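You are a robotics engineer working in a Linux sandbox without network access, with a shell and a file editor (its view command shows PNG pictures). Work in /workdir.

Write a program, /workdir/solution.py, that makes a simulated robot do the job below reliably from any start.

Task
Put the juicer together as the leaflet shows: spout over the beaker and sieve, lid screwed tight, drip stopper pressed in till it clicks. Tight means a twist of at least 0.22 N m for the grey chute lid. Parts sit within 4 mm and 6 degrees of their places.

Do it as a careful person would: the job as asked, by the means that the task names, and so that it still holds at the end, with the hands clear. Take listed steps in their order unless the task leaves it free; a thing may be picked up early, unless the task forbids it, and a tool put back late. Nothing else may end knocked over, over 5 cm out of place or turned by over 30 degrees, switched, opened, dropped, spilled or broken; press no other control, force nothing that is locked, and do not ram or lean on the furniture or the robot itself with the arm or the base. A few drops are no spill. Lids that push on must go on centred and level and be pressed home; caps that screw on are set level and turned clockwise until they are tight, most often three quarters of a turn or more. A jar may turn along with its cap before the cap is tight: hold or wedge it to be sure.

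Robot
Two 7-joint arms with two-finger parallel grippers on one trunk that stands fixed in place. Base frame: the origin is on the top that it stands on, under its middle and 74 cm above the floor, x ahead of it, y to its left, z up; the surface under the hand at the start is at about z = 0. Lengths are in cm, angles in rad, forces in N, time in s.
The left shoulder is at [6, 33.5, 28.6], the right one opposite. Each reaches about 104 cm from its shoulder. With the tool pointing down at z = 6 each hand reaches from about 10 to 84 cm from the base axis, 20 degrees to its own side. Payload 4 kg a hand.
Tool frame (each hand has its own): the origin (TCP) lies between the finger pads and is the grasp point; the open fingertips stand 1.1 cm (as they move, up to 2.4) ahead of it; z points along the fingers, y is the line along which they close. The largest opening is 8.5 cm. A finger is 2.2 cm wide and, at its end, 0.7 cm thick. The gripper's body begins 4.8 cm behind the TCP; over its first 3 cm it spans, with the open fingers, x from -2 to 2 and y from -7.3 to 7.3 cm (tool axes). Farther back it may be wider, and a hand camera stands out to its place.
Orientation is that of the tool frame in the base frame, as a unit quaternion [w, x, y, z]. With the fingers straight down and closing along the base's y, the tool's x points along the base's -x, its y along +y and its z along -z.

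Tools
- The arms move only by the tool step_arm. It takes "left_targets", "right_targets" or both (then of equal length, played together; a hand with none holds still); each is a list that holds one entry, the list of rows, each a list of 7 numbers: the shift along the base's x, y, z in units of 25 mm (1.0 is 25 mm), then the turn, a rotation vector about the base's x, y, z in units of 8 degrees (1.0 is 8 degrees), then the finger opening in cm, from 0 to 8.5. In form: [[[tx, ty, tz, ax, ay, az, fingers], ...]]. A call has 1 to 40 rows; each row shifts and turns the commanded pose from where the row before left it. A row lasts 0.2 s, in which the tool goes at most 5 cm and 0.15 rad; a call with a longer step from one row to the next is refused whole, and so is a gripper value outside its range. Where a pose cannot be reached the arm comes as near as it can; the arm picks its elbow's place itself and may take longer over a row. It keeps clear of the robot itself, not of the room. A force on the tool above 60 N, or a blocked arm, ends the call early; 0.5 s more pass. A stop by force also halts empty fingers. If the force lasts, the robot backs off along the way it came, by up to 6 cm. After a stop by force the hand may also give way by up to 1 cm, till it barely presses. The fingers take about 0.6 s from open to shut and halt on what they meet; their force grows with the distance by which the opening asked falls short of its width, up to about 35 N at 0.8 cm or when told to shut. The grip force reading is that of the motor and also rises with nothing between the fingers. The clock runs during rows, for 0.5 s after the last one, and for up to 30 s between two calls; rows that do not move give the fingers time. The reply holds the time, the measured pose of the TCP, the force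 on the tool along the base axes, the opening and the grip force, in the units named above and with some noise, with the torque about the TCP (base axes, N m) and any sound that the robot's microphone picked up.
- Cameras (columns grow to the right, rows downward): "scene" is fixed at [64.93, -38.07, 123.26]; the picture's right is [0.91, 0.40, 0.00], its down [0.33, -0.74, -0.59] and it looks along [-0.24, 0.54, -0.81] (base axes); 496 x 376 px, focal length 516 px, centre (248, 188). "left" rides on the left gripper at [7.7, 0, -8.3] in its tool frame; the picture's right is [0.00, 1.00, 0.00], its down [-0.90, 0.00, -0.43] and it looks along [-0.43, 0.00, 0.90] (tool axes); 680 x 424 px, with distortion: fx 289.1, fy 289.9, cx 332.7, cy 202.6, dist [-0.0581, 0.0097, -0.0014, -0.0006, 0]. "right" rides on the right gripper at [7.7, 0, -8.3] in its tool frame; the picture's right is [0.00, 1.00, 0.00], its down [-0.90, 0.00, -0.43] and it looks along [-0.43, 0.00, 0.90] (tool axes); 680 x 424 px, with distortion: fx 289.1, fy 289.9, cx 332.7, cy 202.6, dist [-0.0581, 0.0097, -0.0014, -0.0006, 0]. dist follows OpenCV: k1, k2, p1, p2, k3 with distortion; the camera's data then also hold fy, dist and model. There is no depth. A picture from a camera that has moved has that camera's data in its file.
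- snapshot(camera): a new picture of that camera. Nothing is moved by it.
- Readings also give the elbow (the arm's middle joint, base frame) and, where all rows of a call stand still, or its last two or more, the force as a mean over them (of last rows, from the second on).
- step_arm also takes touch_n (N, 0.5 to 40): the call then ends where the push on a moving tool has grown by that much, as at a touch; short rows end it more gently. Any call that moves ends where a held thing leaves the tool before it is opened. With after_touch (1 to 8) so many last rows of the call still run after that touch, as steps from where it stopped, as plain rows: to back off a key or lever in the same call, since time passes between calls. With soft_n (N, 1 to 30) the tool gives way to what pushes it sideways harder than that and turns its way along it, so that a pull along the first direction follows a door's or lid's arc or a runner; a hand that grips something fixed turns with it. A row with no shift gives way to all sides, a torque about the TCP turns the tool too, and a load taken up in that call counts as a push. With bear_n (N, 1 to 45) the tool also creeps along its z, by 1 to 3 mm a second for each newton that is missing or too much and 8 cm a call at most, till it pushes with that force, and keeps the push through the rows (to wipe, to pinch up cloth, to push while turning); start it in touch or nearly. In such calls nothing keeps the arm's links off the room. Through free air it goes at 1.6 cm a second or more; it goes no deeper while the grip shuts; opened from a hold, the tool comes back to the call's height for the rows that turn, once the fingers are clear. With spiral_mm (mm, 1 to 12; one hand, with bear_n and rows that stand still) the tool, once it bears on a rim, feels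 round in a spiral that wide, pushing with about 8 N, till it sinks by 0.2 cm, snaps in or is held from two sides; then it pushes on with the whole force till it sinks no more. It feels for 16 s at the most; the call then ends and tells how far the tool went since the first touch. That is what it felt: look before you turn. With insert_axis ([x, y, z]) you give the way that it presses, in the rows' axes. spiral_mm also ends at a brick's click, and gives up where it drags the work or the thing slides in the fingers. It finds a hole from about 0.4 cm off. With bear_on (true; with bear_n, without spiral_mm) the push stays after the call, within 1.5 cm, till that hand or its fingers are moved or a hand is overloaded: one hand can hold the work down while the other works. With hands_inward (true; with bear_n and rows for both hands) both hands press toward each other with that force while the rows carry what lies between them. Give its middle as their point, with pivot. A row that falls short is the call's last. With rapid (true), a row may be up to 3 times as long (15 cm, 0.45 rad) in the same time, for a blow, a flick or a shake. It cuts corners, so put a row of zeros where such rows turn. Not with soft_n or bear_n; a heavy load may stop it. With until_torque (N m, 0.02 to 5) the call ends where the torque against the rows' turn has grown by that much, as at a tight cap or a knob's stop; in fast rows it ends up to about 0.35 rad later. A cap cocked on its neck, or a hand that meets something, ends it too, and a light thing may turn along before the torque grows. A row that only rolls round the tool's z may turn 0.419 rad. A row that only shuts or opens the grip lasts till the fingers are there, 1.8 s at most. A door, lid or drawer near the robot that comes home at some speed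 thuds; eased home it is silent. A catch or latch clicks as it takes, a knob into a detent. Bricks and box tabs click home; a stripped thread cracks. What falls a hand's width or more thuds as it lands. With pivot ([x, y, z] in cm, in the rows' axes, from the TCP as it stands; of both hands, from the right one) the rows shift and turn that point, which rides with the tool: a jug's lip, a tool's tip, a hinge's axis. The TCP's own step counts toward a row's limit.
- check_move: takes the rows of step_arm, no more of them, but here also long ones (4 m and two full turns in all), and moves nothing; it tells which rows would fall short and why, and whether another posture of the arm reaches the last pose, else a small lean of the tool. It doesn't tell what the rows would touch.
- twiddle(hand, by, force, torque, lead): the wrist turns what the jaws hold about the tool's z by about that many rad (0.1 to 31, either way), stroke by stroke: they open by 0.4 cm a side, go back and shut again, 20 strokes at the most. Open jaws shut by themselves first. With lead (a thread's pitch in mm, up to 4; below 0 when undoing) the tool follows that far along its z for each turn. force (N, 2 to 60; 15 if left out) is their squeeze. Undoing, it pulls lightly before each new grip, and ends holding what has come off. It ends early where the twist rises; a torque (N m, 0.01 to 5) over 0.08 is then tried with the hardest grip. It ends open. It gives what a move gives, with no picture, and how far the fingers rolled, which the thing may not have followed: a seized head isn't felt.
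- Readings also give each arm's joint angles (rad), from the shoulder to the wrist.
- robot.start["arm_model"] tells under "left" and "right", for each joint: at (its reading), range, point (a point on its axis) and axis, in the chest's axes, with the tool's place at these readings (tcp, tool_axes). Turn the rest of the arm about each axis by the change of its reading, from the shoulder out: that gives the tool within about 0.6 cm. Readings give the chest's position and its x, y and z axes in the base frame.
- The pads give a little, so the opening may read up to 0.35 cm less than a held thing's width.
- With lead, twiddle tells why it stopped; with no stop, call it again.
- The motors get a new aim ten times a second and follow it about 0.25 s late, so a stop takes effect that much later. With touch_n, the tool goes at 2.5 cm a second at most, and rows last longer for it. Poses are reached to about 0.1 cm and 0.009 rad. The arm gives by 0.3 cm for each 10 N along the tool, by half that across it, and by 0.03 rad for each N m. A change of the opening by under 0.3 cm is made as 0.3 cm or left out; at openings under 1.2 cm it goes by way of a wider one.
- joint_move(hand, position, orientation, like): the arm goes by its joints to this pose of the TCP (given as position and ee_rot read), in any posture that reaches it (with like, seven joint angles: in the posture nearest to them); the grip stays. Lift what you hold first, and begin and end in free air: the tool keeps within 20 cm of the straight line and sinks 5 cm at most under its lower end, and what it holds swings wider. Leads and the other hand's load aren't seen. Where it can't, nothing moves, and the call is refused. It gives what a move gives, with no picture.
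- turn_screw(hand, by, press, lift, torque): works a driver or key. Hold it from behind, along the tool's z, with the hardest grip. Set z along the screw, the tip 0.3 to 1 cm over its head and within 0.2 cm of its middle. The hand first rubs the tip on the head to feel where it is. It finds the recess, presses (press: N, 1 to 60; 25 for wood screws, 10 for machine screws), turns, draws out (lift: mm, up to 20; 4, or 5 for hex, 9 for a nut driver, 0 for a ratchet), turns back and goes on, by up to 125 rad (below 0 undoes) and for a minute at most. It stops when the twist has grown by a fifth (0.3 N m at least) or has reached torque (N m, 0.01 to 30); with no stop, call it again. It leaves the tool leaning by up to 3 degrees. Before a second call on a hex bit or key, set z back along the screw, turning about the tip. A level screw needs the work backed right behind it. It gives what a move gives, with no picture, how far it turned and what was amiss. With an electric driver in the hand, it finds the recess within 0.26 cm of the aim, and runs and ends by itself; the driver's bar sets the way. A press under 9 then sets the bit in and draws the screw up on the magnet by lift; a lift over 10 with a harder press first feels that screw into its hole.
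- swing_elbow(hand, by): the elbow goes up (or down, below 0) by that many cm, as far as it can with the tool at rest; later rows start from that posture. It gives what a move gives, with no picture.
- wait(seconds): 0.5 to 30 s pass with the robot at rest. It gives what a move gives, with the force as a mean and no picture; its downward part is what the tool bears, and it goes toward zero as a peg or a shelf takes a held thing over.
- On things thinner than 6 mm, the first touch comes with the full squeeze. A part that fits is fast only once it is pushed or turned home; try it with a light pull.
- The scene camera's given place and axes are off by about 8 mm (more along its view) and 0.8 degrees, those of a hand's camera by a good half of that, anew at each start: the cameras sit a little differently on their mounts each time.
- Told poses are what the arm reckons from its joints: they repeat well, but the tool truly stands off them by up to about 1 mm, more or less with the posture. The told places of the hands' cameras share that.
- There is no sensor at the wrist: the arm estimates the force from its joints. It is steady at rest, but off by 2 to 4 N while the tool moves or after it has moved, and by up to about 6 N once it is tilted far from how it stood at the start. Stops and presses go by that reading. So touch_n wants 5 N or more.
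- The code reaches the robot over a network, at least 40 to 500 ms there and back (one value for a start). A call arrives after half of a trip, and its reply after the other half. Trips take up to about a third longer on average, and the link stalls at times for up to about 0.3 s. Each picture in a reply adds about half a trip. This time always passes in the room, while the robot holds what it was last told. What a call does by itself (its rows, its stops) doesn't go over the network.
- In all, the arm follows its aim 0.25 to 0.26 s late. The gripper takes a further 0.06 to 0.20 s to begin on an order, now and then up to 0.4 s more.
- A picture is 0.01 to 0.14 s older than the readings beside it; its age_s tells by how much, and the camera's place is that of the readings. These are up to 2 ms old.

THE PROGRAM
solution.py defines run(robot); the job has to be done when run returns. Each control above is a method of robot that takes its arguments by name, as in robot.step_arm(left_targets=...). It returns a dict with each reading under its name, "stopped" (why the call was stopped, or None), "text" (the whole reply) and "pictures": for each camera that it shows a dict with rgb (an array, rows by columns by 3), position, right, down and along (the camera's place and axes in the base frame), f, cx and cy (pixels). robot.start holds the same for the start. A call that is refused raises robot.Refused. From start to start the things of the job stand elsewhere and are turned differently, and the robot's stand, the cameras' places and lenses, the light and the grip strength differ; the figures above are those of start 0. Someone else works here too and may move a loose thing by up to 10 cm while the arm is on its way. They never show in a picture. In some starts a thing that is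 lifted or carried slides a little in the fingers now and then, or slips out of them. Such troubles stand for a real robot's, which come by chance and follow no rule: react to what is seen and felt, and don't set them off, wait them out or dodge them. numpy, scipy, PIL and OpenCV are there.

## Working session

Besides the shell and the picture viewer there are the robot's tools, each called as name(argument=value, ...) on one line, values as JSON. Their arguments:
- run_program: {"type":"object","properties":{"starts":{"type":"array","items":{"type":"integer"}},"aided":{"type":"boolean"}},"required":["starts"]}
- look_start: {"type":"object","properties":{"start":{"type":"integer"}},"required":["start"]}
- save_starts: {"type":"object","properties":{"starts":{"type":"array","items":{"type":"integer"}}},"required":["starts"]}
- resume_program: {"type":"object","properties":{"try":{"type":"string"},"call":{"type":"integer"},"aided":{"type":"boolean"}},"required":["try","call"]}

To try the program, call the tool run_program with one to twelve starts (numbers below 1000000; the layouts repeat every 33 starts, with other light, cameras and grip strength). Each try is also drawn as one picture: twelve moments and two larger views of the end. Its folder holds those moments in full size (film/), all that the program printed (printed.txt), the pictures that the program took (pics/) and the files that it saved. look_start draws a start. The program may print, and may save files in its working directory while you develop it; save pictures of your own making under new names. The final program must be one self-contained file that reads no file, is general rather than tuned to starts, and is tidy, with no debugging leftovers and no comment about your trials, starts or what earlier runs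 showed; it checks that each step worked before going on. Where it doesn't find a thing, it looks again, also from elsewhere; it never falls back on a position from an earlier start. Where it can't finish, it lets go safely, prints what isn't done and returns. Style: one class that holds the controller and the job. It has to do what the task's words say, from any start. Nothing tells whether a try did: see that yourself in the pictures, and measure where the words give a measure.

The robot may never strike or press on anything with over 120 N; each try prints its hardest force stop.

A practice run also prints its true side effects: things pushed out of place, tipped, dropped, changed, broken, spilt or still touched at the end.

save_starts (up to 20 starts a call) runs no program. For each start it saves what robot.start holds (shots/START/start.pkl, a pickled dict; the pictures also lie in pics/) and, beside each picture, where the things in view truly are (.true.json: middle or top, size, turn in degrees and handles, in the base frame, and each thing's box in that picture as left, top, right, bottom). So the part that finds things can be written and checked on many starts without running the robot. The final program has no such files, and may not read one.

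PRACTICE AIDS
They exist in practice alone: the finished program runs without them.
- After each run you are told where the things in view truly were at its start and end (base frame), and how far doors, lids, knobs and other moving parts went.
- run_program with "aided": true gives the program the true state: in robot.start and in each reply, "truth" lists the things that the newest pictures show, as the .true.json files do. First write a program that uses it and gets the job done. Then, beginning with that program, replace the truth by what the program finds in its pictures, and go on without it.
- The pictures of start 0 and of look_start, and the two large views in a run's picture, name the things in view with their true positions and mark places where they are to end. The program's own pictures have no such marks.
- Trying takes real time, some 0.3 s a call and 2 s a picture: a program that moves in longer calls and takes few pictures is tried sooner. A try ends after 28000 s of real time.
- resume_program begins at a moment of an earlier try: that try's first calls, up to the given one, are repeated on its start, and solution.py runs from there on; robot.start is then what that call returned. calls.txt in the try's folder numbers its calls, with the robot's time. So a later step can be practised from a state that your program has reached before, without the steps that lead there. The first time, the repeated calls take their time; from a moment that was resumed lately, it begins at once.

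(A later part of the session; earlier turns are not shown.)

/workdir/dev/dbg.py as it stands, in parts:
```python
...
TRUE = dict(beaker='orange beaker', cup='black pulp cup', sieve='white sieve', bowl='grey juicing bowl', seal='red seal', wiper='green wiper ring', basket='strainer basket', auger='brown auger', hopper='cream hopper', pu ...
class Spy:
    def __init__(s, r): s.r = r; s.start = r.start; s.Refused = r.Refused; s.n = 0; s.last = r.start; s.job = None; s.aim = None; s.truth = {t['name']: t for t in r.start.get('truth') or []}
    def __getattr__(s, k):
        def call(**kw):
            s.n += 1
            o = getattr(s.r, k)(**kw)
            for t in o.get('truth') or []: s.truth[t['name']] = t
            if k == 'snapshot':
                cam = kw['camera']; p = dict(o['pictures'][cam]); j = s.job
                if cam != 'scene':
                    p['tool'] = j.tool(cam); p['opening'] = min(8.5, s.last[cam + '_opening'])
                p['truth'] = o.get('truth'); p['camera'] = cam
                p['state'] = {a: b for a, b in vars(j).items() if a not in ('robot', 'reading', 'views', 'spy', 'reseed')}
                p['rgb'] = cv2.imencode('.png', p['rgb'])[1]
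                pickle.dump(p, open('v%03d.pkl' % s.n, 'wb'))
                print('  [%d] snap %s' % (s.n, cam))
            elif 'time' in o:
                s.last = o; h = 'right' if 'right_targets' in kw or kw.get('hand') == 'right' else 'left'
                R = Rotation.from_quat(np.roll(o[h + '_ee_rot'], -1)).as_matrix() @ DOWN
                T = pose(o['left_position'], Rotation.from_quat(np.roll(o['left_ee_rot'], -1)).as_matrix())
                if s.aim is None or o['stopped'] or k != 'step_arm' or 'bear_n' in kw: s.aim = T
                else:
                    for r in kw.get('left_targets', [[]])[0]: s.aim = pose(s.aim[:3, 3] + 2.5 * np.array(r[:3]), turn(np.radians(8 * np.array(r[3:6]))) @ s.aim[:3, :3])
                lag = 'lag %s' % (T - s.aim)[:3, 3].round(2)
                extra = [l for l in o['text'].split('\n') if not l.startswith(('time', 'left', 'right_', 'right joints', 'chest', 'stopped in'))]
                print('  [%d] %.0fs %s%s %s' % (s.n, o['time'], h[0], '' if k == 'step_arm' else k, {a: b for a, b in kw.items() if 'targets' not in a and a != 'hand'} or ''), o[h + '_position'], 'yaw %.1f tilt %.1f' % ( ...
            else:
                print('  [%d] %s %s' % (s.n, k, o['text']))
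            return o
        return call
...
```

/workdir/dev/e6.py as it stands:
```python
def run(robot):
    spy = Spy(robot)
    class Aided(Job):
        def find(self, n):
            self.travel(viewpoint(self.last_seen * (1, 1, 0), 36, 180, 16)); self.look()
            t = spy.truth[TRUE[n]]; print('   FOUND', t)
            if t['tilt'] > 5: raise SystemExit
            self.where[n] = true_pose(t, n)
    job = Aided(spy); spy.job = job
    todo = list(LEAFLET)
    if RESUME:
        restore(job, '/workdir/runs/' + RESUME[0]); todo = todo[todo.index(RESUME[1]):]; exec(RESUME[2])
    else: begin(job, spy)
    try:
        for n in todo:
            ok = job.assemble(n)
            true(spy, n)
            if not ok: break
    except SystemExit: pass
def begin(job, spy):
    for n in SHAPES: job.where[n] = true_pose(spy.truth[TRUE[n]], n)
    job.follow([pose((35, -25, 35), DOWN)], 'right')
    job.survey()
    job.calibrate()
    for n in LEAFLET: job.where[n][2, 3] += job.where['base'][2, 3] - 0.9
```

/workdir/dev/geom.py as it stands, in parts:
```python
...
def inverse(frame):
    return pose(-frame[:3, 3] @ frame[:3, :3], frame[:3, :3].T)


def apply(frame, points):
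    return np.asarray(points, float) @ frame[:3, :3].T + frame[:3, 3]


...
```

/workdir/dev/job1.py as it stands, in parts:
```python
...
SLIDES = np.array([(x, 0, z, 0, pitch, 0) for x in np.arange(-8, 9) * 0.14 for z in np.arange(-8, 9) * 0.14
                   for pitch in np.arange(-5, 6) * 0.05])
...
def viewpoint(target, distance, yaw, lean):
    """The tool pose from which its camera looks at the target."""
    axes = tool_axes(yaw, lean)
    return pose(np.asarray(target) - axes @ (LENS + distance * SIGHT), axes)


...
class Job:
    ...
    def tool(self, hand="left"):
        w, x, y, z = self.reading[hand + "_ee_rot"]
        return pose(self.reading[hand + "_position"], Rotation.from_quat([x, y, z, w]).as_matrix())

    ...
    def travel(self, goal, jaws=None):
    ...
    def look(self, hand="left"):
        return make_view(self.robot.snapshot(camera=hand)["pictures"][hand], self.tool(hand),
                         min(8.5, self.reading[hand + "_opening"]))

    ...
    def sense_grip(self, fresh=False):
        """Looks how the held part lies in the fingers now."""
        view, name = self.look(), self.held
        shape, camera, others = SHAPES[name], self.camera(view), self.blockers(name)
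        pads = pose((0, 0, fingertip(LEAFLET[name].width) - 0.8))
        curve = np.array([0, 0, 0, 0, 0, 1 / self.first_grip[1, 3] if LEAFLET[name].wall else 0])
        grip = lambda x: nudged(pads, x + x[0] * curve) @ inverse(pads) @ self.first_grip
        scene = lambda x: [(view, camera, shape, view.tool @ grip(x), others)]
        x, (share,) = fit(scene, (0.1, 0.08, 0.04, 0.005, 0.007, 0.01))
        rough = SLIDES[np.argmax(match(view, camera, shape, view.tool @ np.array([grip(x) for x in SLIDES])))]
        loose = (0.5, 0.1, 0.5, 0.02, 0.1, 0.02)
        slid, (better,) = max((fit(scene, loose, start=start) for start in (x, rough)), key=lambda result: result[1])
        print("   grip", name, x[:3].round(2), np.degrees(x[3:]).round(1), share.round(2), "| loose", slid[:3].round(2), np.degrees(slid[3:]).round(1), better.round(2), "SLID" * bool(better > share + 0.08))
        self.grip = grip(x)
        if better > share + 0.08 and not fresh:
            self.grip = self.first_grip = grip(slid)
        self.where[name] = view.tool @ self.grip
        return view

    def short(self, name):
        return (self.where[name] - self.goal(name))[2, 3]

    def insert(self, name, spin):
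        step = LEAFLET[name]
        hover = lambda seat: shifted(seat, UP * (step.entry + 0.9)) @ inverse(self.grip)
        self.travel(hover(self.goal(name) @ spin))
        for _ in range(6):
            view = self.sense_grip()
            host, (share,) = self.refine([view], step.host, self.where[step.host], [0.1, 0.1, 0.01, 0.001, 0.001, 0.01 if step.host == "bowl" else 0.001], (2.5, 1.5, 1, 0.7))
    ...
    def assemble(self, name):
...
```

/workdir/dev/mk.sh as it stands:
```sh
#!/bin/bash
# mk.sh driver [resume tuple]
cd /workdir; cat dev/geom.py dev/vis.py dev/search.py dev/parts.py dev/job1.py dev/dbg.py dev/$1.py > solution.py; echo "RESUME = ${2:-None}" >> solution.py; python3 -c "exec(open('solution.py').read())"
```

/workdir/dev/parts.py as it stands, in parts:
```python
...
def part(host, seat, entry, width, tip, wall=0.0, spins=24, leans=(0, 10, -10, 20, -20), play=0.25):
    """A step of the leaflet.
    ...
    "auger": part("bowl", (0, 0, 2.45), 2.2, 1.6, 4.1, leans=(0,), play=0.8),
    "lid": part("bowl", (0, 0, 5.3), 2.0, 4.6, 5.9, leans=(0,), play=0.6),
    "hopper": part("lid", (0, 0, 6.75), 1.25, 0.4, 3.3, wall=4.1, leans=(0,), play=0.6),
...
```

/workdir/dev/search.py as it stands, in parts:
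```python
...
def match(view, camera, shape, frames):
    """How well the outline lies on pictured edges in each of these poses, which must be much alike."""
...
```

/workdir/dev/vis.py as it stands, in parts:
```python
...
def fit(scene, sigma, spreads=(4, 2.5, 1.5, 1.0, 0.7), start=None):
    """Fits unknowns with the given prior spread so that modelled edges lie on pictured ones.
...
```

```bash
cd /workdir && df -h . | tail -1 && du -sh runs && python3 - <<'E'
s=open('dev/job1.py').read()
a=s.index('        rough = SLIDES[np.argmax('); b=s.index('        self.where[name] = view.tool @ self.grip\n        return view')
s=s[:a]+'''        self.grip = grip(x)
        text = "%s %s %.2f" % (x[:3].round(2), np.degrees(x[3:]).round(1), share)
        scores = match(view, camera, shape, view.tool @ np.array([grip(x) for x in SLIDES]))
        for pitch, margin in ((0.007, 0.09), (0.1, 0.13))[:0 if fresh else 2]:
            rough = SLIDES[np.argmax(scores * (np.abs(SLIDES[:, 4]) < 3 * pitch))]
            fits = [fit(scene, (0.5, 0.1, 0.5, 0.015, pitch, 0.02), start=start) for start in (x, rough)]
            slid, (better,) = max(fits, key=lambda result: result[1])
            text += " | %s p%.1f %.2f" % (slid[:3].round(2), math.degrees(slid[4]), better)
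            if better > share + margin:
                self.grip, share = grip(slid), better
                text += " SLID"
        if "SLID" in text:
            self.first_grip = self.grip
        print("   grip", name, text, self.robot.inhand(name, fresh))
'''+s[b:]
open('dev/job1.py','w').write(s)
s=open('dev/dbg.py').read()
s=s.replace("    def __getattr__(s, k):","""    def inhand(s, n, fresh):
        t = s.truth[TRUE[n]]; c = apply(inverse(s.job.tool()), t['centre'])
        if fresh: s.c0 = c
        d = c - s.c0
        est = apply(s.job.tool() @ s.job.grip, (0, 0.1 * (n == 'bowl'), t['size'][2] / 2))
        return 'true %s tilt %d err %s%s' % (d.round(2), t['tilt'], (est - t['centre']).round(2), ' MOVED' * bool(np.linalg.norm(d) > 0.22))
    def __getattr__(s, k):""").replace("s.job = None;","s.job = None; s.c0 = 0;")
open('dev/dbg.py','w').write(s)
s=open('dev/parts.py').read()
s=s.replace('"lid": part("bowl", (0, 0, 5.3), 2.0, 4.6, 5.9, leans=(0,), play=0.6)','"lid": part("bowl", (0, 0, 5.2), 2.0, 4.6, 5.9, leans=(0,), play=0.65)')
open('dev/parts.py','w').write(s)
s=open('dev/e6.py').read()
s=s.replace("if t['tilt'] > 5: raise SystemExit","if t['tilt'] > 5: raise KeyError")
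s=s.replace("""            ok = job.assemble(n)
""","""            try: ok = job.assemble(n)
            except KeyError:
                print('TOPPLED', n); ok = n not in ('bowl', 'lid', 'hopper', 'beaker')
                job.travel(viewpoint(np.array(spy.truth[TRUE[n]]['centre']), 24, 150, 5)); job.look()
""")
open('dev/e6.py','w').write(s)
E
dev/mk.sh e6
```

```text
/dev/vda        252G  1.9G   80G   3% /
419M	runs
```

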